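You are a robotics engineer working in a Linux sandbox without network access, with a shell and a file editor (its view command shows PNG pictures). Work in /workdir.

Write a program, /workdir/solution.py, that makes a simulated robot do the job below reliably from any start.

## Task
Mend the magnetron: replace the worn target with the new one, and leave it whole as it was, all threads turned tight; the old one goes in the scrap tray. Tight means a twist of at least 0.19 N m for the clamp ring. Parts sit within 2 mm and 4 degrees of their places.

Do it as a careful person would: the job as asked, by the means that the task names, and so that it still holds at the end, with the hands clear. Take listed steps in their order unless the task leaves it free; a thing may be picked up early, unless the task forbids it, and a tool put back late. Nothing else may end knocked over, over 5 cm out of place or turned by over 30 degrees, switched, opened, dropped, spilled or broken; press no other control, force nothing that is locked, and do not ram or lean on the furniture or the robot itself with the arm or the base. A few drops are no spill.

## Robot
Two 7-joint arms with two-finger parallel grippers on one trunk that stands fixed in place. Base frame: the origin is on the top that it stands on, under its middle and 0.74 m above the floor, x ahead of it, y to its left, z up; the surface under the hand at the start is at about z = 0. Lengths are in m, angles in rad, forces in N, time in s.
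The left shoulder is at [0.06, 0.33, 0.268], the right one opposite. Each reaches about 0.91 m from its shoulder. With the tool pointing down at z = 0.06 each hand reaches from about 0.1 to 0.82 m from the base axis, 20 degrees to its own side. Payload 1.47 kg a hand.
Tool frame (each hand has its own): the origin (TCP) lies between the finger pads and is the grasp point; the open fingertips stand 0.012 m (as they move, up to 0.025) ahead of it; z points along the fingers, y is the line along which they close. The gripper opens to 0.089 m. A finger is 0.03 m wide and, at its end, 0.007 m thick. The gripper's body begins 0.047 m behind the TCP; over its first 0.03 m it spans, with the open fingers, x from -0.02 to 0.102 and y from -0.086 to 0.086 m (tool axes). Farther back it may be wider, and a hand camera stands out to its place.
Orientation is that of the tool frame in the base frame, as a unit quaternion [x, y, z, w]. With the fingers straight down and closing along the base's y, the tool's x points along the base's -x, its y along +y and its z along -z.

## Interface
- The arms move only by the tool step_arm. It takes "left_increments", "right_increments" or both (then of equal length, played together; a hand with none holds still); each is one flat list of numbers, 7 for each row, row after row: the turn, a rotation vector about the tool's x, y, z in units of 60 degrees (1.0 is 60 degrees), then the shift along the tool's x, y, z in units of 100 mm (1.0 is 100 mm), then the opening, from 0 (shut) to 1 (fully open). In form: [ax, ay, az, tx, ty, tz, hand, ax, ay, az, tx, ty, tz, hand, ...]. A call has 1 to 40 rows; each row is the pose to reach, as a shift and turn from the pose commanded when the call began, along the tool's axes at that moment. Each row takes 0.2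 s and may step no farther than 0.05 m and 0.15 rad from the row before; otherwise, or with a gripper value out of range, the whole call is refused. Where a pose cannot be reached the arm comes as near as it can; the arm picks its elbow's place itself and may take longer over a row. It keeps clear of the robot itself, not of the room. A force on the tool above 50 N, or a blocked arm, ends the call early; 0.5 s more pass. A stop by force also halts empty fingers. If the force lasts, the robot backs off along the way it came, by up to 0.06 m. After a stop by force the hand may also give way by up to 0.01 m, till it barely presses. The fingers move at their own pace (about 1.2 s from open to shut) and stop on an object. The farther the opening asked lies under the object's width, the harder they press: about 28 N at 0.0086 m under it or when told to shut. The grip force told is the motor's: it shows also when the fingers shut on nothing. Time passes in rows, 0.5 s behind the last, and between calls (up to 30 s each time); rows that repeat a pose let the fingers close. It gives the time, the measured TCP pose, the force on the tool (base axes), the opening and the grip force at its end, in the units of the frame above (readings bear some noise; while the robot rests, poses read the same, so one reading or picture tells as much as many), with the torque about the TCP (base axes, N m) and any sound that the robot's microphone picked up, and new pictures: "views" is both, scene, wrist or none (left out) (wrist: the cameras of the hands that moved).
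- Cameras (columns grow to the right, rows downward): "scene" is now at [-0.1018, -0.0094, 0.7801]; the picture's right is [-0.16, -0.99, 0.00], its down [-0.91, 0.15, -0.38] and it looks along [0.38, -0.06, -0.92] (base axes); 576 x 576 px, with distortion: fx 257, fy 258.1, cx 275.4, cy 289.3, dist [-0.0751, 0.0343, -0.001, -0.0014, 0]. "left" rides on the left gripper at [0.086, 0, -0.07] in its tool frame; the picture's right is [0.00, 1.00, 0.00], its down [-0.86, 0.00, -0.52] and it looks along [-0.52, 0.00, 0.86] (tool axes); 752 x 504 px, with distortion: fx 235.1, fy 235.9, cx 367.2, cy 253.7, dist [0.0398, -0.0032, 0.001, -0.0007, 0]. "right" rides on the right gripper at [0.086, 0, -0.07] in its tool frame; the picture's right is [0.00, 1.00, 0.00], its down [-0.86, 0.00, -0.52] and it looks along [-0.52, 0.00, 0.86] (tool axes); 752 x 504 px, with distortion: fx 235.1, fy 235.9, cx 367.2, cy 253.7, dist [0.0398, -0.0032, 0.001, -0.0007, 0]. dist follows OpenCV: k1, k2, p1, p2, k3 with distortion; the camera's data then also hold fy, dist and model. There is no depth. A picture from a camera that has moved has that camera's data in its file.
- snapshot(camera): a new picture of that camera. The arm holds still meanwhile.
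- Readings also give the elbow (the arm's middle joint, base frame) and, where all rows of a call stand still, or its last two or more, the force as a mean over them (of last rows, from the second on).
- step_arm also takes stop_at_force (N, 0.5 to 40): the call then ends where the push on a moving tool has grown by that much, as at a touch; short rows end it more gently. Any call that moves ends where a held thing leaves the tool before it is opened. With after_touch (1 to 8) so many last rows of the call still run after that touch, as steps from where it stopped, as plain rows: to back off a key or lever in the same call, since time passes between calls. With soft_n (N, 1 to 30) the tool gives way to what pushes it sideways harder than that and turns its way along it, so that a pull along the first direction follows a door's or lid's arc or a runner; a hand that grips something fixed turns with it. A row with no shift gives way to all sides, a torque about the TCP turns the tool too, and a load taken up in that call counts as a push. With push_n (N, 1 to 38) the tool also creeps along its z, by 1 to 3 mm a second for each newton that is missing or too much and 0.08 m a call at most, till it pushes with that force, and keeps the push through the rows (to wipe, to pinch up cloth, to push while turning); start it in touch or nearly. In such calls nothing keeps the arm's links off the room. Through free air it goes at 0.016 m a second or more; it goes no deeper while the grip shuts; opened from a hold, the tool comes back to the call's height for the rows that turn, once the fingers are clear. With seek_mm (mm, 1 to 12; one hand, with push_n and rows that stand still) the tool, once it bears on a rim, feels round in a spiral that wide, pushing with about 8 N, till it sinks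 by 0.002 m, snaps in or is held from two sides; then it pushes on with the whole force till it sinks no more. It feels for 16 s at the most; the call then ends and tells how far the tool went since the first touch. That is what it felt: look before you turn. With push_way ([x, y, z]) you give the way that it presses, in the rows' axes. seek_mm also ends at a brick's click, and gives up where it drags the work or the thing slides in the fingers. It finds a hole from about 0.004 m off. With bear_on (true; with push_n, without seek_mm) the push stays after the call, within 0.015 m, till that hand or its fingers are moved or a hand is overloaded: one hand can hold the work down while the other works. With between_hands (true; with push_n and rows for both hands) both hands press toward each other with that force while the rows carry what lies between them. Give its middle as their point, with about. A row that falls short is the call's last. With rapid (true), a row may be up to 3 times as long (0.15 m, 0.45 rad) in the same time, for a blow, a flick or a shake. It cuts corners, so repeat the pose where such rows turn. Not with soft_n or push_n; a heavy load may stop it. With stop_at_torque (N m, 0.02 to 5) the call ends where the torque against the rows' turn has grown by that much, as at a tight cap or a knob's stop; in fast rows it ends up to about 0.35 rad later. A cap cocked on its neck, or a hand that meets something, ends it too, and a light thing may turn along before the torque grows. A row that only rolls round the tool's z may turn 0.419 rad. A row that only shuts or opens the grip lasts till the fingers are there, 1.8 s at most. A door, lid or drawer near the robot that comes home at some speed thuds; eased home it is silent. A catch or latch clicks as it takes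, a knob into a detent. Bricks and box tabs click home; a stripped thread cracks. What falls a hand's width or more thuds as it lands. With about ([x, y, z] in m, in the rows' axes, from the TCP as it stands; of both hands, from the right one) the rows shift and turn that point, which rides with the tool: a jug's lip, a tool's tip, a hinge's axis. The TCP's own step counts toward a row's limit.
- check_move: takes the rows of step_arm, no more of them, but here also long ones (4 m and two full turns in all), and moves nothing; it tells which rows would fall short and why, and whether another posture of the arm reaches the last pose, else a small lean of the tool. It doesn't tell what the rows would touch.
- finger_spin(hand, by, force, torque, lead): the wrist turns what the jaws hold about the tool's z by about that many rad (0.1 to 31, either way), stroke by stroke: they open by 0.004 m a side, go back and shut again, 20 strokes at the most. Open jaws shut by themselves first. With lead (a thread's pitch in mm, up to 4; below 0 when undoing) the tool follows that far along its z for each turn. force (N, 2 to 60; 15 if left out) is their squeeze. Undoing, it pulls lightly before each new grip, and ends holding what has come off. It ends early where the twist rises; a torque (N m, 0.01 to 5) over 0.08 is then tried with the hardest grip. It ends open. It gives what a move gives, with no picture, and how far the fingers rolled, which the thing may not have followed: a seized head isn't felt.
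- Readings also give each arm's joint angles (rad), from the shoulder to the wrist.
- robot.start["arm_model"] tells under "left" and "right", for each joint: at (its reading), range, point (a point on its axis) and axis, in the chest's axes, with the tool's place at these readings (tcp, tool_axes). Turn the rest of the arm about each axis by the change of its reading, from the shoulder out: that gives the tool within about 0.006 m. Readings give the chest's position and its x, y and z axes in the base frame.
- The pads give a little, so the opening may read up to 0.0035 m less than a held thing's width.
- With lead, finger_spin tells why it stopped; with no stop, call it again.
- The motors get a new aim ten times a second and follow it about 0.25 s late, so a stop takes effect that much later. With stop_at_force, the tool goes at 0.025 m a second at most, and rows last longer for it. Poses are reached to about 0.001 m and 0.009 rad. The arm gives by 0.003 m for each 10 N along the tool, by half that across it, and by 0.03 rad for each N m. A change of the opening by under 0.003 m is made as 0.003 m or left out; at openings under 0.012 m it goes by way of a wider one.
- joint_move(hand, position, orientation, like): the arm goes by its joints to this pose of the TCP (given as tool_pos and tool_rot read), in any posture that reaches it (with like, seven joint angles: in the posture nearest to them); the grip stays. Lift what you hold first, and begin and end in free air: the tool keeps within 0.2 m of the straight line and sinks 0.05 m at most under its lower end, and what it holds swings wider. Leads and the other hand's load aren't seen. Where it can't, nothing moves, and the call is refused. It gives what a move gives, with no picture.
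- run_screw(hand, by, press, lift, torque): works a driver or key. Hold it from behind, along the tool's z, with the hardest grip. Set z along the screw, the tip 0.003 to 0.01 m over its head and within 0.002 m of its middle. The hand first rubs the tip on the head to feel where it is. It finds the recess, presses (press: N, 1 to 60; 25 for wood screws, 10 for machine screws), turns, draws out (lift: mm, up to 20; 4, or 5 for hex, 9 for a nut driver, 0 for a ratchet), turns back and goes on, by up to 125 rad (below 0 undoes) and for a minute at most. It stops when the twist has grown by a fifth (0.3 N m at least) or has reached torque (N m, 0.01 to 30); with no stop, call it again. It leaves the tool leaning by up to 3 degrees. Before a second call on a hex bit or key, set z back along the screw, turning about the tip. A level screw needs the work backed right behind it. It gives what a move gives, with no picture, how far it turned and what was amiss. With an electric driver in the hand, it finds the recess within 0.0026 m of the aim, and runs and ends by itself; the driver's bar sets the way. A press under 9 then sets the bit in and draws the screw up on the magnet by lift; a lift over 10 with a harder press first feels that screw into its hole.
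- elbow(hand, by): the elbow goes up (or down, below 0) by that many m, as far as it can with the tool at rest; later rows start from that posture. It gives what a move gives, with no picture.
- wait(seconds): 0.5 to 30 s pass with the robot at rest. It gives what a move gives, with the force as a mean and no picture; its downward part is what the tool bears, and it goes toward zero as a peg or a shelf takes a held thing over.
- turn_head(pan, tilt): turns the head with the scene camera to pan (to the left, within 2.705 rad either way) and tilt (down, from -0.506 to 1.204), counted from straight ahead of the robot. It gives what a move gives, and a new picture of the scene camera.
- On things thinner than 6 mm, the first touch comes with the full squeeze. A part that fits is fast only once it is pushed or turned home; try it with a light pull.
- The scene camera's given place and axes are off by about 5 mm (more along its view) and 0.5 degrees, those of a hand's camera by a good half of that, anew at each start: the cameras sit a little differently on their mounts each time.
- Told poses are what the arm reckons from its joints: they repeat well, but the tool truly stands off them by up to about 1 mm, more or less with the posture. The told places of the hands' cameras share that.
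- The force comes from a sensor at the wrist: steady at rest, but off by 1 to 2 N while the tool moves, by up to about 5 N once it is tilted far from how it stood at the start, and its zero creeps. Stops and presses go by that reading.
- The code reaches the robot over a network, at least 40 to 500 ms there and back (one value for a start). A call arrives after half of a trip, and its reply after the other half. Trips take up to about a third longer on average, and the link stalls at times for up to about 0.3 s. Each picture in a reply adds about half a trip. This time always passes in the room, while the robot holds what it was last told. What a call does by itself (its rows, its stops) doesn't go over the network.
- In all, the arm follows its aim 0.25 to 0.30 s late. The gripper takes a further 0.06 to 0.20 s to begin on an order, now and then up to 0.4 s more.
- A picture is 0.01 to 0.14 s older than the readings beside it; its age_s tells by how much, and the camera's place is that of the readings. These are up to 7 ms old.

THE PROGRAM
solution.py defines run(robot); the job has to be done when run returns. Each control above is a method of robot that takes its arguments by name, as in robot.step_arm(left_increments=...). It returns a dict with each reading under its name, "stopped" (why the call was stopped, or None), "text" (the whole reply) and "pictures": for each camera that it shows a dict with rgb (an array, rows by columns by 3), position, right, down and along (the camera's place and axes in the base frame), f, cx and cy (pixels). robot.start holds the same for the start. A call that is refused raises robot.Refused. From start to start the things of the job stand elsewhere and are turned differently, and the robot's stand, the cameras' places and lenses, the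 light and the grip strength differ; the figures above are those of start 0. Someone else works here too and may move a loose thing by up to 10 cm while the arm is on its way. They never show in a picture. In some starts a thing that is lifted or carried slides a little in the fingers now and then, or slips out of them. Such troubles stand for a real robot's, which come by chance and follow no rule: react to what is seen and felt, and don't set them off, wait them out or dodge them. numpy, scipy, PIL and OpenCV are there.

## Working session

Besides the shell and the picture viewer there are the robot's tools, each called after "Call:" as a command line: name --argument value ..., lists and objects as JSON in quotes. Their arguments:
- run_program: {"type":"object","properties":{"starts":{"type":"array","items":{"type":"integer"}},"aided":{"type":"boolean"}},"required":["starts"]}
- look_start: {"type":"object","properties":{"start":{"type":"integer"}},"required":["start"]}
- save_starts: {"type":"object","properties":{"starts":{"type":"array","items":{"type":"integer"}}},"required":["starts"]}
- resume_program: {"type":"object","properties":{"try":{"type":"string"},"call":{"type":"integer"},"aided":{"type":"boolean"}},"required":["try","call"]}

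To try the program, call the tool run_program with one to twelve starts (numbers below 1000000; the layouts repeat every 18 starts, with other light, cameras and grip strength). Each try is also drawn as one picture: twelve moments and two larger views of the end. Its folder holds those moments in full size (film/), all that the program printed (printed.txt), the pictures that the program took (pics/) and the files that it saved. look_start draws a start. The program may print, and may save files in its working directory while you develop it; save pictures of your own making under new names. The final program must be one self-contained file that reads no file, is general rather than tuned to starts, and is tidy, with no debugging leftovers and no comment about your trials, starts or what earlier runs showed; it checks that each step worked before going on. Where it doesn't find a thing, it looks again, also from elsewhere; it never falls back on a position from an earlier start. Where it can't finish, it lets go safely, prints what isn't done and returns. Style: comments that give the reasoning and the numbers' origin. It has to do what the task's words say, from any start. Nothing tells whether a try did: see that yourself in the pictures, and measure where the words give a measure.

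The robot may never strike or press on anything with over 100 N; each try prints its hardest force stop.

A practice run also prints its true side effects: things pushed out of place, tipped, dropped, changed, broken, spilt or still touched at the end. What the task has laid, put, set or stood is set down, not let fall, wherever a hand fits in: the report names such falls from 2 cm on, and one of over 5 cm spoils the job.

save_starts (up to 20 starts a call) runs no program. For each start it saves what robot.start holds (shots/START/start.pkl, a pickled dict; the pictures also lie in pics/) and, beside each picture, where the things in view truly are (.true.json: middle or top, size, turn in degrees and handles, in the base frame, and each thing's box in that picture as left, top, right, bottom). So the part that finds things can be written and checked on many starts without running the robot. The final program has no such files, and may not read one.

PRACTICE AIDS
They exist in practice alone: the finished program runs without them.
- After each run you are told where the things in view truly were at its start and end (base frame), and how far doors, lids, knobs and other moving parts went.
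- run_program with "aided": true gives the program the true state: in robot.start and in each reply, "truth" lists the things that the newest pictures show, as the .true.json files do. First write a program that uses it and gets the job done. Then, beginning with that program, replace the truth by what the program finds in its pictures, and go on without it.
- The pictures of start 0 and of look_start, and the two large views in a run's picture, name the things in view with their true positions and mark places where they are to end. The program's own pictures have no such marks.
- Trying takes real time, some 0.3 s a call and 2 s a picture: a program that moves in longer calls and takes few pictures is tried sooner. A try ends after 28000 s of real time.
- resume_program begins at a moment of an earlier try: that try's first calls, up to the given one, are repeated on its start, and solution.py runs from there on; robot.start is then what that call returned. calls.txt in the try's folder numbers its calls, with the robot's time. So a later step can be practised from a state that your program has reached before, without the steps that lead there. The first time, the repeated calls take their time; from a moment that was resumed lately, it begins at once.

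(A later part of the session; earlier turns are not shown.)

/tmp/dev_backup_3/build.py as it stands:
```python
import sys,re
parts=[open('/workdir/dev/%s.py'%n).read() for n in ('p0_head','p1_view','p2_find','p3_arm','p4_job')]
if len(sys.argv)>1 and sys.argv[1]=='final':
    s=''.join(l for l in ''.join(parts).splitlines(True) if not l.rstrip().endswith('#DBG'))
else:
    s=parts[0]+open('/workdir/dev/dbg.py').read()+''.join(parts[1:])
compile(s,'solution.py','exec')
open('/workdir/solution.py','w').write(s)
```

```bash
cd /workdir; sed -n 1,380p dev/p4*.py
```

```text
# ---------------------------------------------------------------- the job

POST = 0.018      # height of the post on which the new target lies
PITCH = 0.0012    # the ring's thread: 3 turns raise it by 3.5 mm
TIGHT = 0.29      # N m: half as much again as asked, and less than the ring comes with
# Leans at picking up and at setting down. Leaning gets the camera past what is in its way. Changing
# the lean tips a part over by a quarter turn; at either end the hand just clears the bench.
LEANS = [(lean, lean) for lean in (0.0, -0.25, 0.25, -0.5, 0.5, -0.8)]
TURNS = [(np.pi / 6, -np.pi / 3), (-np.pi / 3, np.pi / 6)]

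Option = namedtuple("Option", "cost arm pose hold")


class Job:
    def __init__(self, robot):
        self.robot = robot
        self.shield, self.ring, self.worn, self.new = self.parts = make_parts()
        self.room = Room(self.parts)
        self.arms = [Arm(robot, "left"), Arm(robot, "right")]
        self.main = None     # the arm that works at the magnetron
        self.arm = None      # the arm that is out
        self.yaws = None     # first, middle and last yaw of a stroke of the main arm's wrist there
        self.ready = False   # the magnetron has been measured
        self.views = []      # of the bench as it was at first: one from each hand, then from the head
        self.glance = None   # the last close view of a loose part
        self.duds = []       # places that only seemed to hold the magnetron
        self.failed = []     # poses from which a part could not be taken

    # ------------------------------------------------------------ finding things

    def scene(self, pan=0.0, before=None):
        return View(self.robot.turn_head(pan=pan, tilt=1.2)["pictures"]["scene"], before=before)

    def look_round(self):
        """Takes a view from each hand and turns both arms away."""
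        for arm in self.arms:
            # The hand is about to turn round: up over the leaflet, and back from the wall.
            with suppress(Short):
                arm.move(np.r_[min(arm.pose[0], 0.34), arm.pose[1], 0.42, arm.pose[3:]])
        views = []
        for arm in self.arms:
            arm.swing(READY)
            views.append(arm.look())
            arm.swing(FOLDING)
            arm.swing(FOLDED)
        return views

    def survey(self):
        """Finds leaflet, magnetron, tray and new target. Each call adds a view with the head turned anew."""
        self.use(None)
        self.views = self.views or self.look_round()
        self.views.append(self.scene((0.0, 0.5, -0.5)[(len(self.views) - 2) % 3]))
        score, foot, angle = max(map(see_leaflet, self.views[2:]), key=lambda seen: seen[0])
        log("leaflet", score, foot, np.degrees(angle), true("leaflet"))  #DBG
        if score < 0.4:
            raise Trouble("the leaflet is not in sight")
        self.room.leaflet = Frame(foot, turn(angle * UP))
        self.room.cathode = level(self.find(self.shield, self.shield.seat - self.shield.height / 2), 0.0)
        self.note_seats()
        if not self.find_tray(self.views, [0.25, 0.0], 0.6):
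            raise Trouble("the scrap tray is not in sight")
        self.room.rest = self.find(self.new, POST)
        self.new.place, self.new.axis = self.room.rest, UP
        self.main = max(self.arms, key=lambda arm: apart(arm.base, self.room.cathode))

    def note_seats(self):
        for part in (self.shield, self.ring, self.worn):
            part.place, part.axis, part.lost = self.room.seat(part), UP, False

    def find_tray(self, views, near, reach):
        score, middle, angle = max((see_tray(view, near, reach) for view in views), key=lambda seen: seen[0])
        log("tray", score, middle, np.degrees(angle), true("scrap tray"))  #DBG
        # The tray's walls shift it by up to 8 mm in a near picture; that is no sign of a move.
        if score > 0.4 and (self.room.tray is None or apart(middle, self.room.tray.place) > 0.015):
            self.room.tray = Frame(level(middle, 0.004), turn(angle * UP))
        return score > 0.4

    def mistaken(self, view, part, place):
        """Whether a look-alike lies in that line of sight: the leaflet, the magnetron or another part."""
        room = self.room
        if room.backdrop(view.along(place, 0.0), 0.0) > 0.02:
            return True
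        spots = [(other.place + up * other.height * UP, 0.8 * other.radius + 0.004) for other in self.parts
                 for up in (0.0, 0.5) if other is not part and other.place is not None and not other.lost
                 and not (part.hole and other.mounted)]
        if room.cathode is not None and not room.crowns(place):
            spots += [(level(room.cathode, z), 0.024) for z in np.arange(0.05, 0.135, 0.01)]
        return any(apart(view.along(place, spot[2]), spot) < radius for spot, radius in spots)

    def guesses(self, part, view, tiles, axes):
        """Where the part may be, by one view. Things that merely share its colour score less than 0.25."""
        return [fit for fit in candidates(view, part, tiles, axes)
                if fit.score > 0.25 and not self.mistaken(view, part, fit.place)]

    def find(self, part, floor):
        """The place at that height that looks most like the upright part in all first views together."""
        places = [fit.place for view in self.views for fit in self.guesses(part, view, self.room.tiles(floor), [UP])
                  if all(apart(fit.place, dud) > 0.03 for dud in self.duds)]
        if not places:
            raise Trouble("the %s is not in sight" % part.name)
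        fits = [[match(view, part, place, 0.015, [UP], [floor])[0] for view in self.views] for place in places]
        best = max(fits, key=lambda fits: sum(fit.score ** 2 for fit in fits))
        log("found", part.name, [(mm(fit.place)[:2].tolist(), round(fit.score, 2)) for fit in best], true(part))  #DBG
        return np.average([fit.place for fit in best], axis=0, weights=[fit.score ** 2 for fit in best])

    def view_over(self, point):
        """A view from just above a point, with the camera on its side away from the magnetron."""
        def cost(pose):
            return 2 * pose[2] - 0.1 * pose[4] - apart(pose[:3] + 0.086 * heading(pose[3]), self.room.cathode)

        for arm in sorted(self.arms, key=lambda arm: arm is not self.main):
            poses = [np.r_[point + 0.08 * UP, yaw, lean] for yaw in arm.yaws(point, step=30) for lean in (0.0, -0.5)]
            rises = self.room.sunk([hand_points(pose, OPEN) for pose in poses], 0.02)
            poses = [raised(pose, max(rise, 0)) for pose, rise in zip(poses, rises) if rise < 0.15]
            for pose in sorted(filter(arm.spans, poses), key=lambda pose: cost(pose) + 0.2 * arm.strain(pose))[:6]:
                self.use(arm)
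                arm.spread(OPEN)
                way = self.route([arm.pose], pose, OPEN, None)
                if way:
                    arm.travel(*way)
                    return arm.look()
        return None

    def search(self, part):
        """Looks for a part that is not where it was: from the head, then closely at each likely place."""
        room, seat = self.room, self.room.seat(part)
        tiles = room.tiles(0.0)
        if apart(part.place, seat) < 0.12 and part.place[2] > 0.1:
            # It may have fallen on the magnetron, and a ring may have knocked the target out of it.
            tiles = np.vstack([tiles, seat - part.height / 2 * UP, level(seat, 0.125)])
            self.new.home &= part is not self.ring
        vantages = [level(part.place, 0.12)] + [np.array([0.27, y, 0.12]) for y in (-0.45, -0.15, 0.15, 0.45)]
        vantages.sort(key=lambda vantage: apart(vantage, part.place))
        part.mounted, part.home, part.astray = False, False, True
        part.misses.append(part.place)
        self.use(None)
        view, found, tried = self.scene(before=self.views[2]), [], []
        for look in range(15):
            found += self.guesses(part, view, tiles, stances(part, 16)) if view else []
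            found = [fit for fit in found if all(apart(fit.place, place) > 0.015 for place in tried)]
            log("   guesses", [(mm(fit.place).tolist(), round(fit.score, 2), round(fit.axis[2])) for fit in sorted(found, key=lambda fit: -fit.score)[:6]], true(part))  #DBG
            # A place that has been wrong twice waits till the wide looks are done.
            fresh = [fit for fit in found
                     if not vantages or np.sum(apart(fit.place, part.misses) < 0.02) < 2]
            # Every third look is a wide one from elsewhere, as the part may be hidden.
            if fresh and look % 3 < 2:
                # The bare cathode looks much like any of the parts, so it counts for half.
                _, part.place, part.axis = max(fresh, key=lambda fit: fit.score / (1 + room.crowns(fit.place)))
                tried.append(part.place)
                view = self.view_over(part.place)
                if view and self.recognise(part, view):
                    break
            else:
                view = self.view_over(vantages.pop(0)) if vantages else None
        else:
            raise Trouble("the %s is nowhere in sight" % part.name)
        part.lost = False
        # A ring at the start of its thread stands 4 mm high, and on the target 7 mm.
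        if part.axis[2] > 0.99 and apart(part.place, seat) < 0.005 and -0.004 < part.place[2] - seat[2] < 0.01:
            part.place, part.axis, part.mounted, part.astray = seat, UP, True, False

    def recognise(self, part, view):
        """Notes how a loose part lies in a close view; tells whether it is there."""
        floor = part.floor()
        axes, floors = [part.axis], [floor - 0.01, floor, floor + 0.01]
        if part.astray:
            axes += stances(part, 24, propped=True)
            floors = [floor, 0.0, 0.012] + [0.055, 0.11, 0.125] * int(apart(part.place, self.room.cathode) < 0.1)
        fit = identify(view, part, axes, floors)
        log("   sight", part.name, "%.2f" % fit.score, mm(fit.place), "tilt %.0f to %.0f" % (np.degrees(np.arccos(fit.axis[2])), np.degrees(bearing(fit.axis))), true(part))  #DBG
        dump(part, "astray" if part.astray else "sight")  #DBG
        if fit.score < part.sure or self.mistaken(view, part, fit.place):
            return False
        if part.astray:
            # A disc is the same either way up.
            part.axis = -fit.axis if fit.axis[2] < 0 and not part.hole else fit.axis
        # The line of sight is surer than the distance, so the part is set on what it stands on.
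        # The distance is good to 6 mm once the camera's error is known, and else to 12 mm.
        part.place, self.glance = fit.place, view
        slack, ground = 0.012 if self.arm.bias is None else 0.006, self.room.ground(fit.place)
        if floor > ground + 0.006 and abs(part.floor() - floor) < slack and not part.astray:
            part.place = view.along(fit.place, floor + part.stature(part.axis))
        elif part.floor() < ground + slack:
            part.place = view.along(fit.place, ground + part.stature(part.axis))
        return True

    def sight(self, part):
        if not self.recognise(part, self.arm.look()):
            raise Lost(part, "is not where it was")

    def measure(self, part, near, reach):
        """The place of an upright part in the fingers or on the magnetron, or None.

        These hide its lower end, which is left out except for the shield with its faint inner edge.
        """
        view, floors = self.arm.look(), near[2] - part.height / 2 + np.arange(-0.012, 0.013, 0.004)
        fit = refine(view, part, match(view, part, near, reach, [UP], floors)[0], whole=part.grey)
        log("   measure", part.name, "%.2f" % fit.score, mm(fit.place), np.degrees(fit.axis[:2]).round(1), true(part))  #DBG
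        dump(part, "measure")  #DBG
        return fit.place if fit.score > 0.35 else None

    def gauge(self):
        """Looks at the part between the fingers and notes where it sits."""
        arm = self.arm
        place = self.measure(arm.hold.part, arm.load(), 0.01)
        if place is not None:
            arm.hold = arm.hold._replace(place=arm.tool.axes.T @ (place - arm.tool.place))
            log("   hold", mm(arm.hold.place), "nominal", mm(hold_on(arm.hold.part).place))  #DBG

    # ------------------------------------------------------------ carrying things

    def use(self, arm):
        """Turns the arm that is out away, and brings that one out, if any."""
        if self.arm is not arm:
            if self.arm:
                self.withdraw()
                self.arm.swing(FOLDING)
                self.arm.swing(FOLDED)
                self.arm = None
            if arm:
                arm.swing(FOLDING)
                arm.swing(READY)
                self.arm = arm

    def withdraw(self):
        """Brings the hand up before its shoulder. That also sets right an elbow that has drifted."""
        arm = self.arm
        way = self.route([arm.pose], np.r_[arm.base + [0.3, 0.0, 0.42], 0.0, 0.0], arm.opening, arm.hold)
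        with suppress(Short):
            arm.move(*way or [raised(arm.pose, 0.12), np.r_[0.3, arm.pose[1], 0.36, arm.pose[3:]]])
        arm.swing(READY)

    def route(self, before, goal, opening, hold, *beyond):
        """The first way from the last of some poses to the goal that the arm can follow; or None."""
        straight = (before[-1][0] + goal[0]) / 2
        for bow in [straight] + [x for x in (0.26, 0.32) if x > straight + 0.01]:
            way = self.room.way(before[-1], goal, bow, opening, hold)
            if self.arm.reaches([*before[1:], *way, *beyond]):
                return way
        return None

    def approach(self, before, low, opening, hold):
        """A way to over a pose. The reach is checked 10 mm deeper, so that the pose isn't at the limit."""
        return self.route(before, raised(low, HOVER), opening, hold, raised(low, 0.02), low, raised(low, -0.01))

    def rank(self, options, scrape):
        """The five best options that differ from each other. Each pays for the room that its hand lacks.

        The heights of things are overstated, so the hand may be allowed to scrape them by so much.
        """
        options = [option for option in options if option.arm.spans(option.pose)]
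        if not options:
            return []
        hands = [hand_points(option.pose, option.hold.width + ROOMY) for option in options]
        sunk = np.array([self.room.sunk(hands, margin, options[0].hold.part.name) for margin in (0.003, 0.012, 0.025)])
        costs = [3.0, 1.0, 0.5] @ (sunk > 0.001) + 200 * np.maximum(sunk[0], 0)
        costs += [option.cost + option.arm.strain(option.pose) for option in options]
        chosen = []
        for k in np.argsort(costs):
            if sunk[0, k] < scrape + 0.001 and len(chosen) < 5 and all(
                    abs(options[k].pose[3] - other.pose[3]) > 0.5 or apart(options[k].pose, other.pose) > 0.04
                    for other in chosen):
                chosen.append(options[k]._replace(cost=costs[k]))
        return chosen

    def pickups(self, arm, part, lean, after):
        """Options for gripping a part where it lies. One that has fallen may lie against anything."""
        axis = squared(part.axis)
        place, options = level(part.place, part.floor() + part.stature(axis)), []
        for yaw in arm.yaws(place) if axis[2] else arm.yaws(place, bearing(axis), 90):
            for shift in (0.0, 0.007, -0.007) if part.astray and after == lean else (0.0,):
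                hold = hold_on(part, axis, yaw, lean, after, shift)
                pose = pose_for(place, yaw, lean, hold.place)
                # Best is an upright hand that is out already, or one that tips a toppled part up.
                cost = 100 * abs(shift) + 0.7 * (arm is not self.arm)
                cost += (4 * abs(lean) + 3 * (axis[2] < 1)) * (after == lean)
                cost += 3 * sum(apart(pose, other) < 0.03 and abs(np.sin(yaw - other[3])) < 0.35 for other in self.failed)
                if part.astray and self.glance:
                    # The fingers should come down on bare bench, and at a propped part's level sides.
                    tips = hand_points(pose, hold.width + ROOMY)
                    tips = tips[np.argsort(tips[:, 2])[:12]] * [1, 1, 0] + part.floor() * UP
                    cost += 3 * (1 - self.glance.share(self.glance.bench, tips))
                    cost += 6 * abs(axis[2] * part.axis @ heading(yaw + np.pi / 2))
                if after == lean or (tool_axes(yaw, after) @ hold.axis)[2] > axis[2] + 0.9:
                    options.append(Option(cost, arm, pose, hold))
        return self.rank(options, 0.012 * part.astray)

    def setdowns(self, arm, hold, spots):
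        """Poses for setting a part down. One left lying needs room for the hand that will stand it up."""
        options = []
        for number, spot in enumerate(spots):
            for yaw in arm.yaws(spot):
                axis, cost = squared(tool_axes(yaw, hold.lean) @ hold.axis), 0.3 * number
                then = replace(hold.part, place=spot + hold.part.stature(axis) * UP, axis=axis, astray=False)
                if axis[2] == 0:
                    cost += min([10] + [best.cost for pair in TURNS for best in self.pickups(arm, then, *pair)])
                options.append(Option(cost, arm, pose_for(then.place, yaw, hold.lean, hold.place), hold))
        return [option.pose for option in self.rank(options, 0.0)]

    def take(self, part, arms, leans, goals):
        """Picks the part up, if one of the arms gets to it and on to one of the poses goals(arm, hold)."""
        options = [option for arm in arms for pair in leans for option in self.pickups(arm, part, *pair)]
        plans = ((option, goals(option.arm, option.hold)) for option in sorted(options, key=lambda option: option.cost))
        for (cost, arm, low, hold), poses in islice(filter(lambda plan: plan[1], plans), 12):
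            self.use(arm)
            arm.spread(hold.width + ROOMY)
            way = self.approach([arm.pose], low, arm.jaws, None)
            log("   plan", arm.side, "cost %.1f" % cost, mm(low[:3]), np.degrees([low[3], low[4], hold.lean]).round(), "width", hold.width, bool(way))  #DBG
            if way and any(self.approach([arm.pose, *way, raised(low, 0.016)], pose, hold.width, hold) for pose in poses):
                arm.travel(*way)
                self.pick(low, hold)
                return True
            self.failed.append(low)
        return False

    def fetch(self, part, arms, leans, goals):
        """Takes a part. Where no hand gets to both it and its goal, it has to go by way of the bench."""
        if not self.take(part, arms, leans, goals):
            part.astray = True
            raise Trouble("the %s is out of reach" % part.name)

    def pick(self, low, hold):
        """Takes a part up from above. A loose one may have been moved, so it is looked at down to the last."""
        arm, part = self.arm, hold.part
        self.failed.append(low)
        for slack in (0.02, 0.008):
            foot, axis = level(part.place, part.floor()), part.axis
            if not part.mounted:
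                self.sight(part)
            shift = level(part.place, part.floor()) - foot
            if np.linalg.norm(shift) > slack or abs(squared(part.axis) @ squared(axis)) < 0.94 or part.hole and part.axis @ axis < 0:
                raise Trouble("the %s has been moved" % part.name)
            low = low + np.r_[shift, 0.0, 0.0]
            depth = part.place[2] + part.stature(part.axis) - hand_points(low, arm.jaws)[:, 2].min()
            arm.travel(raised(low, depth + 0.008), stop_at_force=6)
        # Fingertips that meet the ground early will do, if they are 3 mm down the part's side.
        if arm.move(low, step=0.004, stop_at_force=5):
            if arm.pose[2] - low[2] > depth - 0.003:
                raise Lost(part, "can't be got at")
            arm.move(raised(arm.pose, 0.0005), still=1)
        arm.grip(hold._replace(place=arm.tool.axes.T @ (part.place - arm.tool.place) * [1, 0, 1]))
        self.failed.pop()
        self.lift()

    def lift(self):
        """Draws the gripped part 16 mm up: out of its seat, but not so high that a slip would matter."""
        arm, part = self.arm, self.arm.hold.part
        arm.move(raised(arm.pose, 0.016), step=0.003)
        part.mounted = part.home = False

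    def hover(self, spots):
        """Carries the held part over the best of the spots; gives the pose for setting it down there."""
        arm = self.arm
        for low in self.setdowns(arm, arm.hold, spots):
            way = self.approach([arm.pose], low, arm.hold.width, arm.hold)
            if way:
                arm.travel(*way)
                return low
        self.withdraw()
        raise Trouble("no place to set a part down is in reach")

    def put(self, spots):
        """Sets the held part down at one of the spots, and looks whether it stays."""
        arm, hold, part = self.arm, self.arm.hold, self.arm.hold.part
        low = self.hover(spots)
        try:
            # The part may hang up to 20 mm off its nominal hold; a touch beyond that is something else.
            landed = not arm.move(raised(low, 0.02), step=0.005, stop_at_force=4) and arm.touch(0.04, 1.0)
        except Short:
            landed = False
        if not landed:
            self.room.blocked.append(low[:3])
            raise Trouble("the %s can't be set down there" % part.name)
        part.axis = squared(arm.tool.axes @ hold.axis)
        part.place = level(arm.load(), self.room.ground(arm.load()) + part.stature(part.axis))
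        arm.spread(hold.width + ROOMY)
        arm.travel(raised(low, HOVER), step=0.015)
        self.sight(part)

    def parking(self, arm, part):
```

```bash
cd /workdir; sed -n 380,760p dev/p4*.py
```

```text
    def parking(self, arm, part):
        """Free spots for a part. The worn target may be needed by either arm, the others by the main one."""
        return self.room.free_spots(part, self.arms if part is self.worn else [arm, self.main], part.place)

    def set_aside(self):
        self.put(self.parking(self.arm, self.arm.hold.part))

    def tidy(self, part):
        """Moves a stray part to a free spot, tipping it towards upright where the hand has room for that."""
        leans = LEANS + TURNS * int(squared(part.axis)[2] < 1)
        if not self.take(part, self.arms, leans, lambda arm, hold: self.setdowns(arm, hold, self.parking(arm, part))):
            raise Lost(part, "is out of both arms' reach")
        self.set_aside()
        if part.axis[2] > 0.98:
            part.axis, part.astray = UP, False

    # ------------------------------------------------------------ work at the magnetron

    def at_seat(self, part, yaw=None):
        """The pose for gripping a part on the magnetron."""
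        return pose_for(self.room.seat(part), self.yaws[1] if yaw is None else yaw, 0.0, hold_on(part).place)

    def go_over(self, pose):
        arm = self.main
        self.use(arm)
        way = self.route([arm.pose], raised(pose, TRAVEL - pose[2]), arm.opening, arm.hold)
        if way is None:
            raise Trouble("the %s arm finds no way to the magnetron" % arm.side)
        arm.travel(*way)

    def feel_shield(self):
        """Sets the fingertips on the shield's 10 mm wide top; gives its height over its seat."""
        arm, opening = self.main, 0.041
        top = self.room.seat(self.shield) + self.shield.height / 2 * UP
        pose = pose_for(top, self.yaws[1], 0.0, fingertips(opening) * UP)
        arm.travel(raised(pose, 0.025))
        arm.spread(opening)
        arm.settle(raised(pose, 0.012))
        if not arm.touch(0.018):
            raise Lost(self.shield, "is not on the magnetron")
        return arm.tool.place[2] - pose[2]

    def find_stroke(self):
        """Comes over the magnetron and finds a range of up to 120 degrees for the wrist there."""
        arm, shield = self.main, self.shield
        # At this yaw the camera and the open fingers are farthest from the other arm's base.
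        best = np.sign(arm.base[1]) * np.pi / 4
        self.go_over(self.at_seat(shield, best))
        yaws = best + np.radians(13) * np.arange(-7, 8)
        free = [arm.reaches([self.at_seat(shield, yaw)]) for yaw in yaws]
        ranges = [yaws[[k, k + steps]] for steps in range(10, 3, -1)
                  for k in sorted(range(15 - steps), key=lambda k: abs(2 * k + steps - 14))
                  if all(free[k:k + steps + 1])]
        if not ranges:
            raise Trouble("the wrist has no room to turn at the magnetron")
        # 5 degrees at either end are left to spare.
        self.yaws = np.linspace(*(ranges[0] + np.radians([5, -5])), 3)

    def find_axis(self):
        """Finds the magnetron's axis and height in the main arm's own readings."""
        arm, shield = self.main, self.shield
        self.find_stroke()
        # The camera's error turns with the hand, so looks from two sides part it from the place.
        rows, seen = [], []
        for yaw in self.yaws[::2]:
            arm.travel(np.r_[self.room.cathode[:2], 0.18, yaw, 0.0], still=1)
            place = self.measure(shield, self.room.seat(shield), 0.025)
            if place is None:
                self.duds.append(self.room.cathode)
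                raise Trouble("the magnetron is not where it seemed to be")
            rows.append(np.c_[np.eye(2), arm.tool.axes[:2, :2]])
            seen.append(place[:2])
        self.room.cathode = level(np.linalg.solve(np.vstack(rows), np.concatenate(seen)), 0.0)
        log("axis by sight", mm(self.room.cathode))  #DBG
        self.room.cathode[2] = self.feel_shield()
        # Fingers that shut on the shield draw the tool onto its axis, along their closing line.
        lines, offsets = [], []
        for yaw in self.yaws[[0, 2, 1]]:
            self.reach_for(shield, yaw)
            arm.grip(hold_on(shield))
            lines.append(arm.tool.axes[:2, 1])
            offsets.append(lines[-1] @ arm.tool.place[:2])
            arm.spread(OPEN)
        self.room.cathode[:2] = np.linalg.lstsq(lines, offsets, rcond=None)[0]
        log("axis by touch", mm(self.room.cathode), mm(np.array(lines) @ self.room.cathode[:2] - offsets), np.degrees(self.yaws))  #DBG
        self.note_seats()
        self.learn_bias(shield)
        self.ready = True

    def off_seat(self, part):
        """Where the camera sees a mounted part, counted from its seat."""
        place = self.measure(part, self.room.seat(part), 0.012)
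        if place is None:
            raise Lost(part, "is not seen on the magnetron")
        return place - self.room.seat(part)

    def learn_bias(self, part):
        """Takes the camera's error from a part that is known to be in its seat."""
        arm = self.main
        miss = self.off_seat(part) @ arm.tool.axes
        arm.bias = miss if arm.bias is None else arm.bias + miss
        log("bias", part.name, mm(arm.bias))  #DBG

    def reach_for(self, part, yaw=None):
        """Puts the open fingers round a part on the magnetron."""
        arm, low = self.main, self.at_seat(part, yaw)
        over = raised(low, part.height - part.tips + 0.013)
        if self.arm is arm and apart(arm.pose, low) < 0.01:
            arm.travel(raised(arm.pose, max(over[2] - arm.pose[2], 0.0)))
        else:
            self.go_over(low)
        arm.jaws = 2 * part.radius + ROOMY
        arm.travel(over, still=3)
        arm.travel(low, step=0.004, stop_at_force=5)

    def take_off_shield(self):
        self.reach_for(self.shield)
        self.main.grip(hold_on(self.shield))
        self.lift()
        self.set_aside()

    def take_off_ring(self):
        """Unscrews the right-hand thread stroke by stroke, with a light pull after each."""
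        arm, ring = self.main, self.ring
        first, _, last = self.yaws
        self.reach_for(ring)
        if ring.home:
            self.learn_bias(ring)
        ring.home = False
        # Twice the thread's 3 turns, in case the fingers slip.
        for turns in np.arange(0, 6, (last - first) / (2 * np.pi)):
            start = raised(self.at_seat(ring, first), min(turns, 3) * PITCH)
            arm.travel(start)
            arm.grip(hold_on(ring))
            # Rising a little more than the thread does keeps the ring from falling back into it.
            arm.move(start + [0, 0, 0.0016, last - first, 0])
            if not arm.move(raised(arm.pose, 0.008), step=0.001, stop_at_force=4):
                break
            arm.spread(2 * ring.radius + 0.012)
        else:
            raise Trouble("the clamp ring doesn't come loose")
        log("ring free after", turns)  #DBG
        ring.mounted = False
        self.set_aside()

    def tray_spots(self):
        """Spots in the tray: its middle, or a little off where that is too near to a base."""
        return [self.room.tray.place + self.room.tray.axes @ [x, y, 0.0]
                for x, y in ((0, 0), (0.008, 0.02), (0.008, -0.02), (-0.008, 0.02), (-0.008, -0.02))]

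    def check_tray(self):
        """The tray is loose, so it is looked for again: from the hand, or else from the head."""
        near = self.room.tray.place
        if not (self.find_tray([self.arm.look()], near, 0.12) or self.find_tray([self.scene()], near, 0.3)):
            raise Trouble("the scrap tray is not in sight")

    def scrap_worn_target(self):
        worn = self.worn
        self.fetch(worn, self.arms, LEANS, lambda arm, hold: self.setdowns(arm, hold, self.tray_spots()))
        self.hover(self.tray_spots())
        self.check_tray()
        self.put(self.tray_spots())
        self.check_tray()
        if not self.room.in_tray(worn.place, worn.radius - 0.006):
            raise Trouble("the worn target is not in the tray")
        worn.home = True

    def offer(self, part, rim):
        """Lowers a part onto the magnetron and feels round till it sinks; gives its height over its seat.

        Off the axis it bears at the height "rim" over its seat.
        """
        arm, seat = self.main, self.room.seat(part)
        self.fetch(part, [arm], LEANS[:1], lambda *_: [raised(self.at_seat(part), rim)])
        self.go_over(self.at_seat(part))
        arm.travel(raised(self.at_seat(part), rim + 0.014))
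        self.gauge()
        low = pose_for(seat, self.yaws[1], 0.0, arm.hold.place)
        arm.settle(raised(low, rim + 0.004))
        arm.touch(rim + 0.008)
        log("   offered at", mm(arm.tool.place - low[:3]), true(part))  #DBG
        arm.move(arm.pose, still=3, push_n=5, seek_mm=3)
        arm.ease()
        log("   sought", mm(arm.tool.place - low[:3]), arm.force)  #DBG
        self.gauge()
        log("   gap", mm(arm.load() - seat))  #DBG
        return arm.load()[2] - seat[2]

    def leave_on(self, part):
        part.place, part.axis, part.mounted = self.room.seat(part), UP, True
        self.main.spread(2 * part.radius + 0.014)

    def held_all_round(self):
        """Whether the pocket's wall stops the target on all four sides.

        Against a wall, 3 mm build up 4 N or more; sliding on the rim takes under 2 N.
        """
        arm, middle, pushes = self.main, self.main.pose, []
        for way in circle(4):
            arm.move(middle + np.r_[0.003 * way, 0, 0], step=0.001, still=1)
            pushes.append(-arm.force @ way)
        arm.move(middle, step=0.001)
        log("   pushes", np.round(pushes, 1))  #DBG
        return min(pushes[0] + pushes[2], pushes[1] + pushes[3]) > 5

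    def fit_new_target(self):
        arm, new = self.main, self.new
        if self.offer(new, 0.002) > 0.004 or not self.held_all_round():
            raise Trouble("the new target doesn't go into its pocket")
        self.leave_on(new)
        arm.travel(raised(arm.pose, 0.012))
        # With its foot hidden in the pocket, the target is seen up to 3.5 mm off.
        if np.linalg.norm(self.off_seat(new)) > 0.006:
            raise Lost(new, "has left its pocket")
        new.home = True

    def screw_down(self):
        """Turns the ring down stroke by stroke till it gets snug, then on to the full twist."""
        arm, ring = self.main, self.ring
        first, _, last = self.yaws
        for turns in np.arange(0, 6, (last - first) / (2 * np.pi)):
            start = raised(self.at_seat(ring, last), max(3 - turns, 0) * PITCH)
            arm.travel(start)
            arm.grip(hold_on(ring))
            # Sinking 1.6 mm bears on the ring with about 4 N, so that the thread catches.
            snug = arm.move(raised(start, -0.0016), start + [0, 0, -0.002, first - last, 0], stop_at_torque=0.15)
            arm.spread(2 * ring.radius + 0.012)
            if snug:
                break
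        log("   turned", turns, true(ring))  #DBG
        arm.travel(self.at_seat(ring, last))
        free = arm.twist
        arm.grip(hold_on(ring))
        while arm.twist - free < TIGHT and arm.pose[3] > first:
            arm.move(arm.pose - [0, 0, 0, 0.05, 0], still=1)
        twist = arm.twist - free
        log("   twist", twist, true(ring))  #DBG
        arm.spread(2 * ring.radius + ROOMY)
        return twist

    def fit_ring(self):
        arm, ring = self.main, self.ring
        # On the start of its thread the ring stands up to 4 mm high, on top of the target 7 mm.
        if ring.mounted:
            self.reach_for(ring)
        elif self.offer(ring, 0.007) > 0.0053:
            raise Trouble("the clamp ring doesn't go onto its thread")
        self.leave_on(ring)
        twist = self.screw_down()
        arm.travel(self.at_seat(ring))
        # A target on the rim of its pocket would hold the ring 2 mm high, so both are fitted again.
        if twist < TIGHT or self.off_seat(ring)[2] > 0.0014:
            self.new.home = False
            raise Trouble("the clamp ring doesn't come down tight")
        ring.home = True

    def fit_shield(self):
        arm, shield = self.main, self.shield
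        if self.offer(shield, 0.045) > 0.006:
            raise Trouble("the shield doesn't go over the ring")
        self.leave_on(shield)
        arm.travel(raised(arm.pose, TRAVEL - arm.pose[2]), step=0.015)
        proud = self.feel_shield()
        log("   shield proud by", mm(proud))  #DBG
        # A push fit takes 35 N at the most; each millimetre adds about 2.3 N.
        for _ in range(25):
            arm.move(raised(arm.pose, -0.001), still=1)
            clicked = "heard" in arm.text
            if clicked or arm.force[2] > 40:
                break
        log("   pressed", arm.force, clicked)  #DBG
        arm.move(raised(arm.pose, 0.03), step=0.005)
        proud = self.feel_shield()
        log("   shield proud by", mm(proud))  #DBG
        arm.travel(raised(arm.pose, 0.04))
        # Before it clicks, the shield stands about 1.1 mm proud.
        if proud > (0.0015 if clicked else 0.0006):
            raise Trouble("the shield doesn't click home")
        shield.home = True

    # ------------------------------------------------------------ the order of work

    def step(self):
        """Does what the state of the parts calls for."""
        shield, ring, worn, new = self.parts
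        lost = [part for part in self.parts if part.lost]
        astray = [part for part in self.parts if part.astray]
        log("==", [(part.name, "".join(k[0] for k in ("mounted", "home", "lost", "astray") if getattr(part, k))) for part in self.parts])  #DBG
        if not self.ready:
            self.survey()
            self.find_axis()
        elif lost:
            self.search(lost[0])
        elif astray:
            self.tidy(astray[0])
        elif shield.mounted:
            self.take_off_shield()
        elif ring.mounted and not new.home:
            self.take_off_ring()
        elif not worn.home:
            self.scrap_worn_target()
        elif not new.home:
            self.fit_new_target()
        elif not ring.home:
            self.fit_ring()
        else:
            self.fit_shield()

    def back_off(self):
        """Frees the hand: it lets go of what is mounted, rises, and sets down what it still holds."""
        arm = self.arm
        if not arm.hold or arm.hold.part.mounted:
            arm.spread(max(arm.opening, arm.jaws) + 0.012)
        with suppress(Short):
            arm.move(raised(arm.pose, np.clip(TRAVEL - arm.pose[2], 0.0, 0.07)), step=0.012)
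        if arm.hold:
            self.set_aside()
        self.withdraw()

    def work(self):
        """Steps on till all parts are home. The job itself has 7 steps; the rest are for troubles."""
        troubles, upset = Counter(), False
        for _ in range(80):
            try:
                if upset and self.arm:
                    self.back_off()
                upset = False
                if all(part.home for part in self.parts):
                    return self.withdraw()
                self.step()
            except (Trouble, self.robot.Refused) as trouble:
                log("!! TROUBLE", repr(trouble), true(trouble.part) if isinstance(trouble, Lost) else "")  #DBG
                upset = True
                if isinstance(trouble, Lost):
                    trouble.part.lost = True
                troubles[str(trouble)] += 1
                if troubles[str(trouble)] == 8:
                    raise
        raise Trouble("too much has gone wrong")

    def give_up(self):
        """Leaves the hand empty and clear. A part with no free spot in reach is lowered where it is."""
        for _ in range(2):
            with suppress(Trouble, self.robot.Refused):
                return self.back_off()
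            with suppress(Trouble, self.robot.Refused):
                if self.arm.hold and self.arm.touch(self.arm.pose[2]):
                    self.arm.spread(self.arm.hold.width + ROOMY)


def run(robot):
    job = Job(robot)
    debug(robot, job)  #DBG
    try:
        job.work()
    except Exception as trouble:   # whatever ends the work, the hand has to let go safely
        import traceback; traceback.print_exc()  #DBG
        if job.arm:
            job.give_up()
        tasks = [(job.worn, "scrapping the worn target"), (job.new, "fitting the new target"),
                 (job.ring, "tightening the clamp ring on it"), (job.shield, "pressing the shield home")]
        undone = [task for part, task in tasks if not (part.home and (job.new.home or part is job.worn))]
        print("Stopped: %s. Not done: %s." % (trouble, ", ".join(undone) or "clearing the hand"))
```

```bash
cd /workdir; cat dev/sum.sh; cat dev/build.py; cat dev/ed.py; cat dev/t_lib.py; ls dev; W=220 dev/sum.sh runs/023_start21 | grep -v 'measure\|hold \[\|^leaflet\|^found\|^axis\|^bias\|^==' | head -70
```

```text
#!/bin/bash
for d in "$@"; do echo "#### $d"; grep -v '^      ' $d/log.txt | grep -v '^   candidate\|^left_\|^right_\|^chest\|^head\|^clock' | sed 's/np.float64//g; s/array//g' | cut -c1-${W:-230}; done
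import sys
parts=[open('/workdir/dev/%s.py'%n).read() for n in ('p0_head','p1_view','p2_find','p3_arm','p4_job')]
if len(sys.argv)>1 and sys.argv[1]=='final':
    s=''.join(l for l in ''.join(parts).splitlines(True) if not l.rstrip().endswith('#DBG'))
else:
    dbg=open('/workdir/dev/dbg.py').read()
    if len(sys.argv)>1: dbg=dbg.replace('FAULTS = 0','FAULTS = '+sys.argv[1])
    s=parts[0]+dbg+''.join(parts[1:])
compile(s,'solution.py','exec')
open('/workdir/solution.py','w').write(s)
def sub(f,a,b,n=1):
    s=open(f).read(); assert a in s,(f,a); open(f,'w').write(s.replace(a,b) if n==0 else s.replace(a,b,n))
def block(f,start,end,new):
    s=open(f).read(); a=s.index(start); b=s.index(end,a+1) if end else len(s); open(f,'w').write(s[:a]+new+s[b:])
p0,p1,p2,p3,p4=['/workdir/dev/%s.py'%n for n in ('p0_head','p1_view','p2_find','p3_arm','p4_job')]
import sys, glob, json, time, re, os, pickle, numpy as np, cv2
os.chdir('/tmp')
exec(open('/workdir/solution.py').read())
os.chdir('/workdir')
def log(*a): print(*[str(x).replace('np.float64','') for x in a])
def dump(*a): pass
def pic(f):
    d=json.load(open(f[:-4]+'.json')); d['rgb']=cv2.imread(f)[...,::-1].copy(); return d
PARTS={p.name:p for p in make_parts()}
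def load(f):
    d=pickle.load(open(f,'rb')); p,A=d['tool']
    v=View(d['picture'],Frame(p+A@(CAMERA-(d['bias'] if d.get('bias') is not None else 0)),A@d['camera_axes']))
    return d,v,d['truth'],PARTS[d['part']]
def tile(rgb,v,c,text,part=None,fit=None,half=0.05,size=200):
    u=v.pixels(np.array(c)); h=max(int(half/v.grain(np.array(c))),8); s=size/(2*h)
    img=cv2.copyMakeBorder(np.asarray(rgb),900,900,900,900,cv2.BORDER_CONSTANT)
    x,y=int(u[0]),int(u[1])
    im=cv2.resize(img[y+900-h:y+900+h,x+900-h:x+900+h],(size,size),interpolation=cv2.INTER_CUBIC)
    if fit:
      for q in v.pixels(fit.place+outline(part,fit.axis,v.place-fit.place,48)[0]):
        cv2.circle(im,tuple(((q+0.5-[x-h,y-h])*s).astype(int).tolist()),1,(0,255,255),-1)
    cv2.putText(im,text,(2,12),0,0.4,(255,255,0),1)
    return im
def sheet(tiles,name,n=8):
    while len(tiles)%n: tiles.append(tiles[0]*0)
    cv2.imwrite(name,np.vstack([np.hstack(tiles[i:i+n]) for i in range(0,len(tiles),n)])[...,::-1])
base.py
build.py
crops.py
dbg.py
e1.py
e10.py
e2.py
e3.py
e4.py
e5.py
e6.py
e7.py
e8.py
e9.py
ed.py
exp_drop.py
exp_geo.py
kin0.py
lint.py
mont.py
off.py
p0_head.py
p1_view.py
p2_find.py
p3_arm.py
p4_job.py
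sum.sh
t_lib.py
t_survey.py
v1
v2
#### runs/023_start21
tray 0.9926278591156006 [0.19 0.44 0.  ] 0.0 TRUE@-6 [0.19, 0.44, 0.011] yaw -90.0 tilt 0
!! TROUBLE Lost('the shield slipped out of the fingers') TRUE@-1 [0.15, 0.199, 0.127] yaw -90.0 tilt 0
   guesses [([462.1, 0.0, 25.0], np.float32(0.58), -1), ([461.9, 0.0, 25.0], np.float32(0.57), -1), ([503.0, 0.0, 29.0], np.float32(0.39), 0)] TRUE@-12 [0.15, 0.199, 0.127] yaw -90.0 tilt 0
   guesses [([503.0, 0.0, 29.0], np.float32(0.39), 0)] TRUE@-12 [0.15, 0.199, 0.127] yaw -90.0 tilt 0
   guesses [] TRUE@-12 [0.15, 0.199, 0.127] yaw -90.0 tilt 0
   guesses [([246.3, 2.1, 25.0], np.float32(0.37), -1), ([210.7, 30.7, 29.0], np.float32(0.34), 0), ([199.3, -1.7, 29.0], np.float32(0.29), 0)] TRUE@-18 [0.15, 0.199, 0.127] yaw -90.0 tilt 0
   sight shield 0.34 [229.8  -2.2  31. ] tilt 92 to 12 TRUE@-22 [0.15, 0.199, 0.127] yaw -90.0 tilt 0
   guesses [([210.7, 30.7, 29.0], np.float32(0.34), 0), ([228.3, -13.3, 25.0], np.float32(0.29), -1), ([199.3, -1.7, 29.0], np.float32(0.29), 0)] TRUE@-22 [0.15, 0.199, 0.127] yaw -90.0 tilt 0
   sight shield 0.27 [204.5  28.9  31.1] tilt 90 to 148 TRUE@-26 [0.15, 0.199, 0.127] yaw -90.0 tilt 0
   guesses [([69.5, 63.5, 29.0], np.float32(0.42), 0), ([228.3, -13.3, 25.0], np.float32(0.29), -1), ([199.3, -1.7, 29.0], np.float32(0.29), 0), ([271.0, 164.7, 29.0], np.float32(0.27), 0), ([36.4, 76.8, 29.0], np.float3
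   guesses [([69.5, 63.5, 29.0], np.float32(0.42), 0), ([226.9, -17.4, 25.0], np.float32(0.42), -1), ([225.9, -19.8, 25.0], np.float32(0.4), -1), ([220.9, -19.1, 25.0], np.float32(0.4), -1), ([48.0, 288.0, 25.0], np.floa
   sight shield 0.17 [53.6 57.3 29.9] tilt 97 to 65 TRUE@-42 [0.15, 0.199, 0.127] yaw -90.0 tilt 0
   guesses [([226.9, -17.4, 25.0], np.float32(0.42), -1), ([225.9, -19.8, 25.0], np.float32(0.4), -1), ([220.9, -19.1, 25.0], np.float32(0.4), -1), ([48.0, 288.0, 25.0], np.float32(0.32), -1), ([228.3, -13.3, 25.0], np.f
   sight shield 0.35 [220.3  -4.5  27.3] tilt 84 to -163 TRUE@-46 [0.15, 0.199, 0.127] yaw -90.0 tilt 0
   guesses [([83.3, 15.8, 29.0], np.float32(0.33), 0), ([48.0, 288.0, 25.0], np.float32(0.32), -1), ([270.6, 147.8, 29.0], np.float32(0.29), 0), ([199.3, -1.7, 29.0], np.float32(0.29), 0), ([271.0, 164.7, 29.0], np.float
   guesses [([83.3, 15.8, 29.0], np.float32(0.33), 0), ([48.0, 288.0, 25.0], np.float32(0.32), -1), ([348.7, 304.1, 29.0], np.float32(0.31), 0), ([270.6, 147.8, 29.0], np.float32(0.29), 0), ([199.3, -1.7, 29.0], np.float
!! TROUBLE Short('the right arm falls short') 
   guesses [([462.1, 0.0, 25.0], np.float32(0.57), -1), ([461.9, 0.0, 25.0], np.float32(0.56), -1), ([503.0, 0.0, 29.0], np.float32(0.36), 0)] TRUE@-67 [0.15, 0.199, 0.127] yaw -90.0 tilt 0
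   guesses [([503.0, 0.0, 29.0], np.float32(0.36), 0)] TRUE@-67 [0.15, 0.199, 0.127] yaw -90.0 tilt 0
   guesses [] TRUE@-67 [0.15, 0.199, 0.127] yaw -90.0 tilt 0
   guesses [([182.0, 16.0, 25.0], np.float32(0.36), -1), ([180.4, 14.8, 25.0], np.float32(0.34), -1), ([180.8, 19.2, 25.0], np.float32(0.26), -1)] TRUE@-74 [0.15, 0.199, 0.127] yaw -90.0 tilt 0
   sight shield 0.42 [202.7  -7.8  41.1] tilt 91 to -169 TRUE@-79 [0.15, 0.199, 0.127] yaw -90.0 tilt 0
   guesses [] TRUE@-79 [0.15, 0.199, 0.127] yaw -90.0 tilt 0
   guesses [([219.9, 36.0, 25.0], np.float32(0.36), -1), ([223.1, 38.1, 25.0], np.float32(0.35), -1), ([348.7, 304.1, 29.0], np.float32(0.32), 0), ([87.0, -17.6, 29.0], np.float32(0.26), 0)] TRUE@-83 [0.15, 0.199, 0.127]
   guesses [([226.9, -17.4, 25.0], np.float32(0.43), -1), ([225.9, -19.8, 25.0], np.float32(0.42), -1), ([220.9, -19.1, 25.0], np.float32(0.41), -1), ([219.9, 36.0, 25.0], np.float32(0.36), -1), ([223.1, 38.1, 25.0], np.
   sight shield 0.38 [220.6  -4.8  28.2] tilt 96 to 17 TRUE@-91 [0.15, 0.199, 0.127] yaw -90.0 tilt 0
   guesses [([219.9, 36.0, 25.0], np.float32(0.36), -1), ([223.1, 38.1, 25.0], np.float32(0.35), -1), ([81.6, 15.8, 29.0], np.float32(0.33), 0), ([48.0, 284.0, 25.0], np.float32(0.32), -1), ([348.7, 304.1, 29.0], np.floa
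   sight shield 0.38 [220.6  10.9  31.4] tilt 87 to -168 TRUE@-95 [0.15, 0.199, 0.127] yaw -90.0 tilt 0
   guesses [([81.6, 15.8, 29.0], np.float32(0.33), 0), ([48.0, 284.0, 25.0], np.float32(0.32), -1), ([348.7, 304.1, 29.0], np.float32(0.32), 0), ([103.8, 56.8, 29.0], np.float32(0.3), 0), ([270.6, 147.8, 29.0], np.float3
   guesses [([81.6, 15.8, 29.0], np.float32(0.33), 0), ([48.0, 284.0, 25.0], np.float32(0.32), -1), ([348.7, 304.1, 29.0], np.float32(0.32), 0), ([103.8, 56.8, 29.0], np.float32(0.3), 0), ([270.6, 147.8, 29.0], np.float3
   sight shield 0.29 [58.  -0.9 40.8] tilt 89 to 90 TRUE@-107 [0.15, 0.199, 0.127] yaw -90.0 tilt 0
   guesses [([48.0, 284.0, 25.0], np.float32(0.32), -1), ([348.7, 304.1, 29.0], np.float32(0.32), 0), ([103.8, 56.8, 29.0], np.float32(0.3), 0), ([270.6, 147.8, 29.0], np.float32(0.3), 0), ([56.9, 75.0, 29.0], np.float32
   guesses [([348.7, 304.1, 29.0], np.float32(0.32), 0), ([103.8, 56.8, 29.0], np.float32(0.3), 0), ([270.6, 147.8, 29.0], np.float32(0.3), 0), ([56.9, 75.0, 29.0], np.float32(0.28), 0), ([279.6, 166.4, 29.0], np.float32
   guesses [([348.7, 304.1, 29.0], np.float32(0.32), 0), ([103.8, 56.8, 29.0], np.float32(0.3), 0), ([270.6, 147.8, 29.0], np.float32(0.3), 0), ([56.9, 75.0, 29.0], np.float32(0.28), 0), ([279.6, 166.4, 29.0], np.float32
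   sight shield 0.39 [344.9 306.5  23.6] tilt 87 to 163 TRUE@-179 [0.15, 0.199, 0.127] yaw -90.0 tilt 0
   guesses [([103.8, 56.8, 29.0], np.float32(0.3), 0), ([270.6, 147.8, 29.0], np.float32(0.3), 0), ([56.9, 75.0, 29.0], np.float32(0.28), 0), ([279.6, 166.4, 29.0], np.float32(0.27), 0), ([87.0, -17.6, 29.0], np.float32(
   sight shield 0.17 [118.4  68.6  36.4] tilt 90 to -178 TRUE@-187 [0.15, 0.199, 0.127] yaw -90.0 tilt 0
   guesses [([270.6, 147.8, 29.0], np.float32(0.3), 0), ([56.9, 75.0, 29.0], np.float32(0.28), 0), ([279.6, 166.4, 29.0], np.float32(0.27), 0), ([62.7, 216.0, 29.0], np.float32(0.27), 0), ([87.0, -17.6, 29.0], np.float32
!! TROUBLE Trouble('the shield is nowhere in sight') 
   guesses [([462.1, 0.0, 25.0], np.float32(0.58), -1), ([461.9, 0.0, 25.0], np.float32(0.57), -1), ([503.0, 0.0, 29.0], np.float32(0.39), 0)] TRUE@-198 [0.15, 0.199, 0.127] yaw -90.0 tilt 0
   guesses [([503.0, 0.0, 29.0], np.float32(0.39), 0)] TRUE@-198 [0.15, 0.199, 0.127] yaw -90.0 tilt 0
   guesses [] TRUE@-198 [0.15, 0.199, 0.127] yaw -90.0 tilt 0
   guesses [] TRUE@-208 [0.15, 0.199, 0.127] yaw -90.0 tilt 0
   guesses [([219.9, 38.0, 25.0], np.float32(0.34), -1), ([225.0, 40.0, 25.0], np.float32(0.33), -1), ([348.7, 304.1, 29.0], np.float32(0.31), 0), ([84.5, -17.6, 29.0], np.float32(0.27), 0), ([76.7, -23.9, 29.0], np.floa
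   sight shield 0.38 [220.1  15.6  31.7] tilt 88 to -169 TRUE@-216 [0.15, 0.199, 0.127] yaw -90.0 tilt 0
   guesses [([348.7, 304.1, 29.0], np.float32(0.31), 0), ([84.5, -17.6, 29.0], np.float32(0.27), 0), ([56.9, 78.7, 29.0], np.float32(0.26), 0), ([76.7, -23.9, 29.0], np.float32(0.26), 0), ([108.8, 56.9, 29.0], np.float32
   guesses [([226.9, -17.4, 25.0], np.float32(0.42), -1), ([225.9, -19.8, 25.0], np.float32(0.41), -1), ([220.9, -19.1, 25.0], np.float32(0.39), -1), ([52.0, 284.0, 25.0], np.float32(0.34), -1), ([348.7, 304.1, 29.0], np
   sight shield 0.41 [222.7  -2.1  25.6] tilt 89 to -168 TRUE@-224 [0.15, 0.199, 0.127] yaw -90.0 tilt 0
   guesses [([52.0, 284.0, 25.0], np.float32(0.34), -1), ([348.7, 304.1, 29.0], np.float32(0.31), 0), ([272.4, 149.7, 29.0], np.float32(0.3), 0), ([74.7, 19.3, 29.0], np.float32(0.3), 0), ([195.2, 11.8, 29.0], np.float32
   guesses [([348.7, 304.1, 29.0], np.float32(0.31), 0), ([272.4, 149.7, 29.0], np.float32(0.3), 0), ([74.7, 19.3, 29.0], np.float32(0.3), 0), ([195.2, 11.8, 29.0], np.float32(0.27), 0), ([84.5, -17.6, 29.0], np.float32(
!! TROUBLE Short('the right arm falls short') 
   guesses [([462.1, 0.0, 25.0], np.float32(0.59), -1), ([461.9, 0.0, 25.0], np.float32(0.58), -1), ([503.0, 0.0, 29.0], np.float32(0.38), 0)] TRUE@-263 [0.15, 0.199, 0.127] yaw -90.0 tilt 0
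   guesses [([503.0, 0.0, 29.0], np.float32(0.38), 0)] TRUE@-263 [0.15, 0.199, 0.127] yaw -90.0 tilt 0
   guesses [] TRUE@-263 [0.15, 0.199, 0.127] yaw -90.0 tilt 0
   guesses [] TRUE@-312 [0.15, 0.199, 0.127] yaw -90.0 tilt 0
   guesses [([219.9, 36.0, 25.0], np.float32(0.37), -1), ([223.1, 38.1, 25.0], np.float32(0.35), -1), ([348.7, 304.1, 29.0], np.float32(0.32), 0), ([89.5, -17.7, 29.0], np.float32(0.27), 0), ([81.9, -23.8, 29.0], np.floa
   sight shield 0.32 [218.8  18.2  31.1] tilt 87 to -168 TRUE@-327 [0.15, 0.199, 0.127] yaw -90.0 tilt 0
   guesses [([348.7, 304.1, 29.0], np.float32(0.32), 0), ([103.8, 56.9, 29.0], np.float32(0.3), 0), ([55.0, 76.9, 29.0], np.float32(0.28), 0), ([279.5, 168.1, 29.0], np.float32(0.28), 0), ([89.5, -17.7, 29.0], np.float32
!! TROUBLE Short('the right arm falls short') 
   guesses [([462.1, 0.0, 25.0], np.float32(0.57), -1), ([461.9, 0.0, 25.0], np.float32(0.57), -1), ([503.0, 0.0, 29.0], np.float32(0.4), 0)] TRUE@-342 [0.15, 0.199, 0.127] yaw -90.0 tilt 0
   guesses [([503.0, 0.0, 29.0], np.float32(0.4), 0)] TRUE@-342 [0.15, 0.199, 0.127] yaw -90.0 tilt 0
   guesses [] TRUE@-342 [0.15, 0.199, 0.127] yaw -90.0 tilt 0
   guesses [([186.8, 216.5, 29.0], np.float32(0.27), 0), ([185.7, 215.8, 29.0], np.float32(0.27), 0)] TRUE@-348 [0.15, 0.199, 0.127] yaw -90.0 tilt 0
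   sight shield 0.31 [203.4 239.6  83.2] tilt 89 to 180 TRUE@-352 [0.15, 0.199, 0.127] yaw -90.0 tilt 0
   guesses [([25.4, 260.8, 29.0], np.float32(0.27), 0), ([25.7, 261.4, 29.0], np.float32(0.27), 0), ([203.3, 61.1, 29.0], np.float32(0.25), 0), ([25.4, 260.9, 29.0], np.float32(0.25), 0), ([223.3, 61.7, 25.0], np.float32
   guesses [([203.3, 61.1, 29.0], np.float32(0.25), 0), ([223.3, 61.7, 25.0], np.float32(0.25), -1)] TRUE@-395 [0.15, 0.199, 0.127] yaw -90.0 tilt 0
   guesses [([220.0, 36.0, 25.0], np.float32(0.37), -1), ([223.1, 38.1, 25.0], np.float32(0.35), -1), ([348.6, 304.1, 29.0], np.float32(0.32), 0), ([89.5, -17.7, 29.0], np.float32(0.26), 0), ([102.7, -7.0, 29.0], np.floa
   sight shield 0.39 [220.3  12.7  31.4] tilt 87 to -168 TRUE@-410 [0.15, 0.199, 0.127] yaw -90.0 tilt 0
   guesses [([348.6, 304.1, 29.0], np.float32(0.32), 0), ([103.8, 58.5, 29.0], np.float32(0.3), 0), ([55.0, 78.7, 29.0], np.float32(0.29), 0), ([281.2, 166.4, 29.0], np.float32(0.27), 0), ([89.5, -17.7, 29.0], np.float32
```

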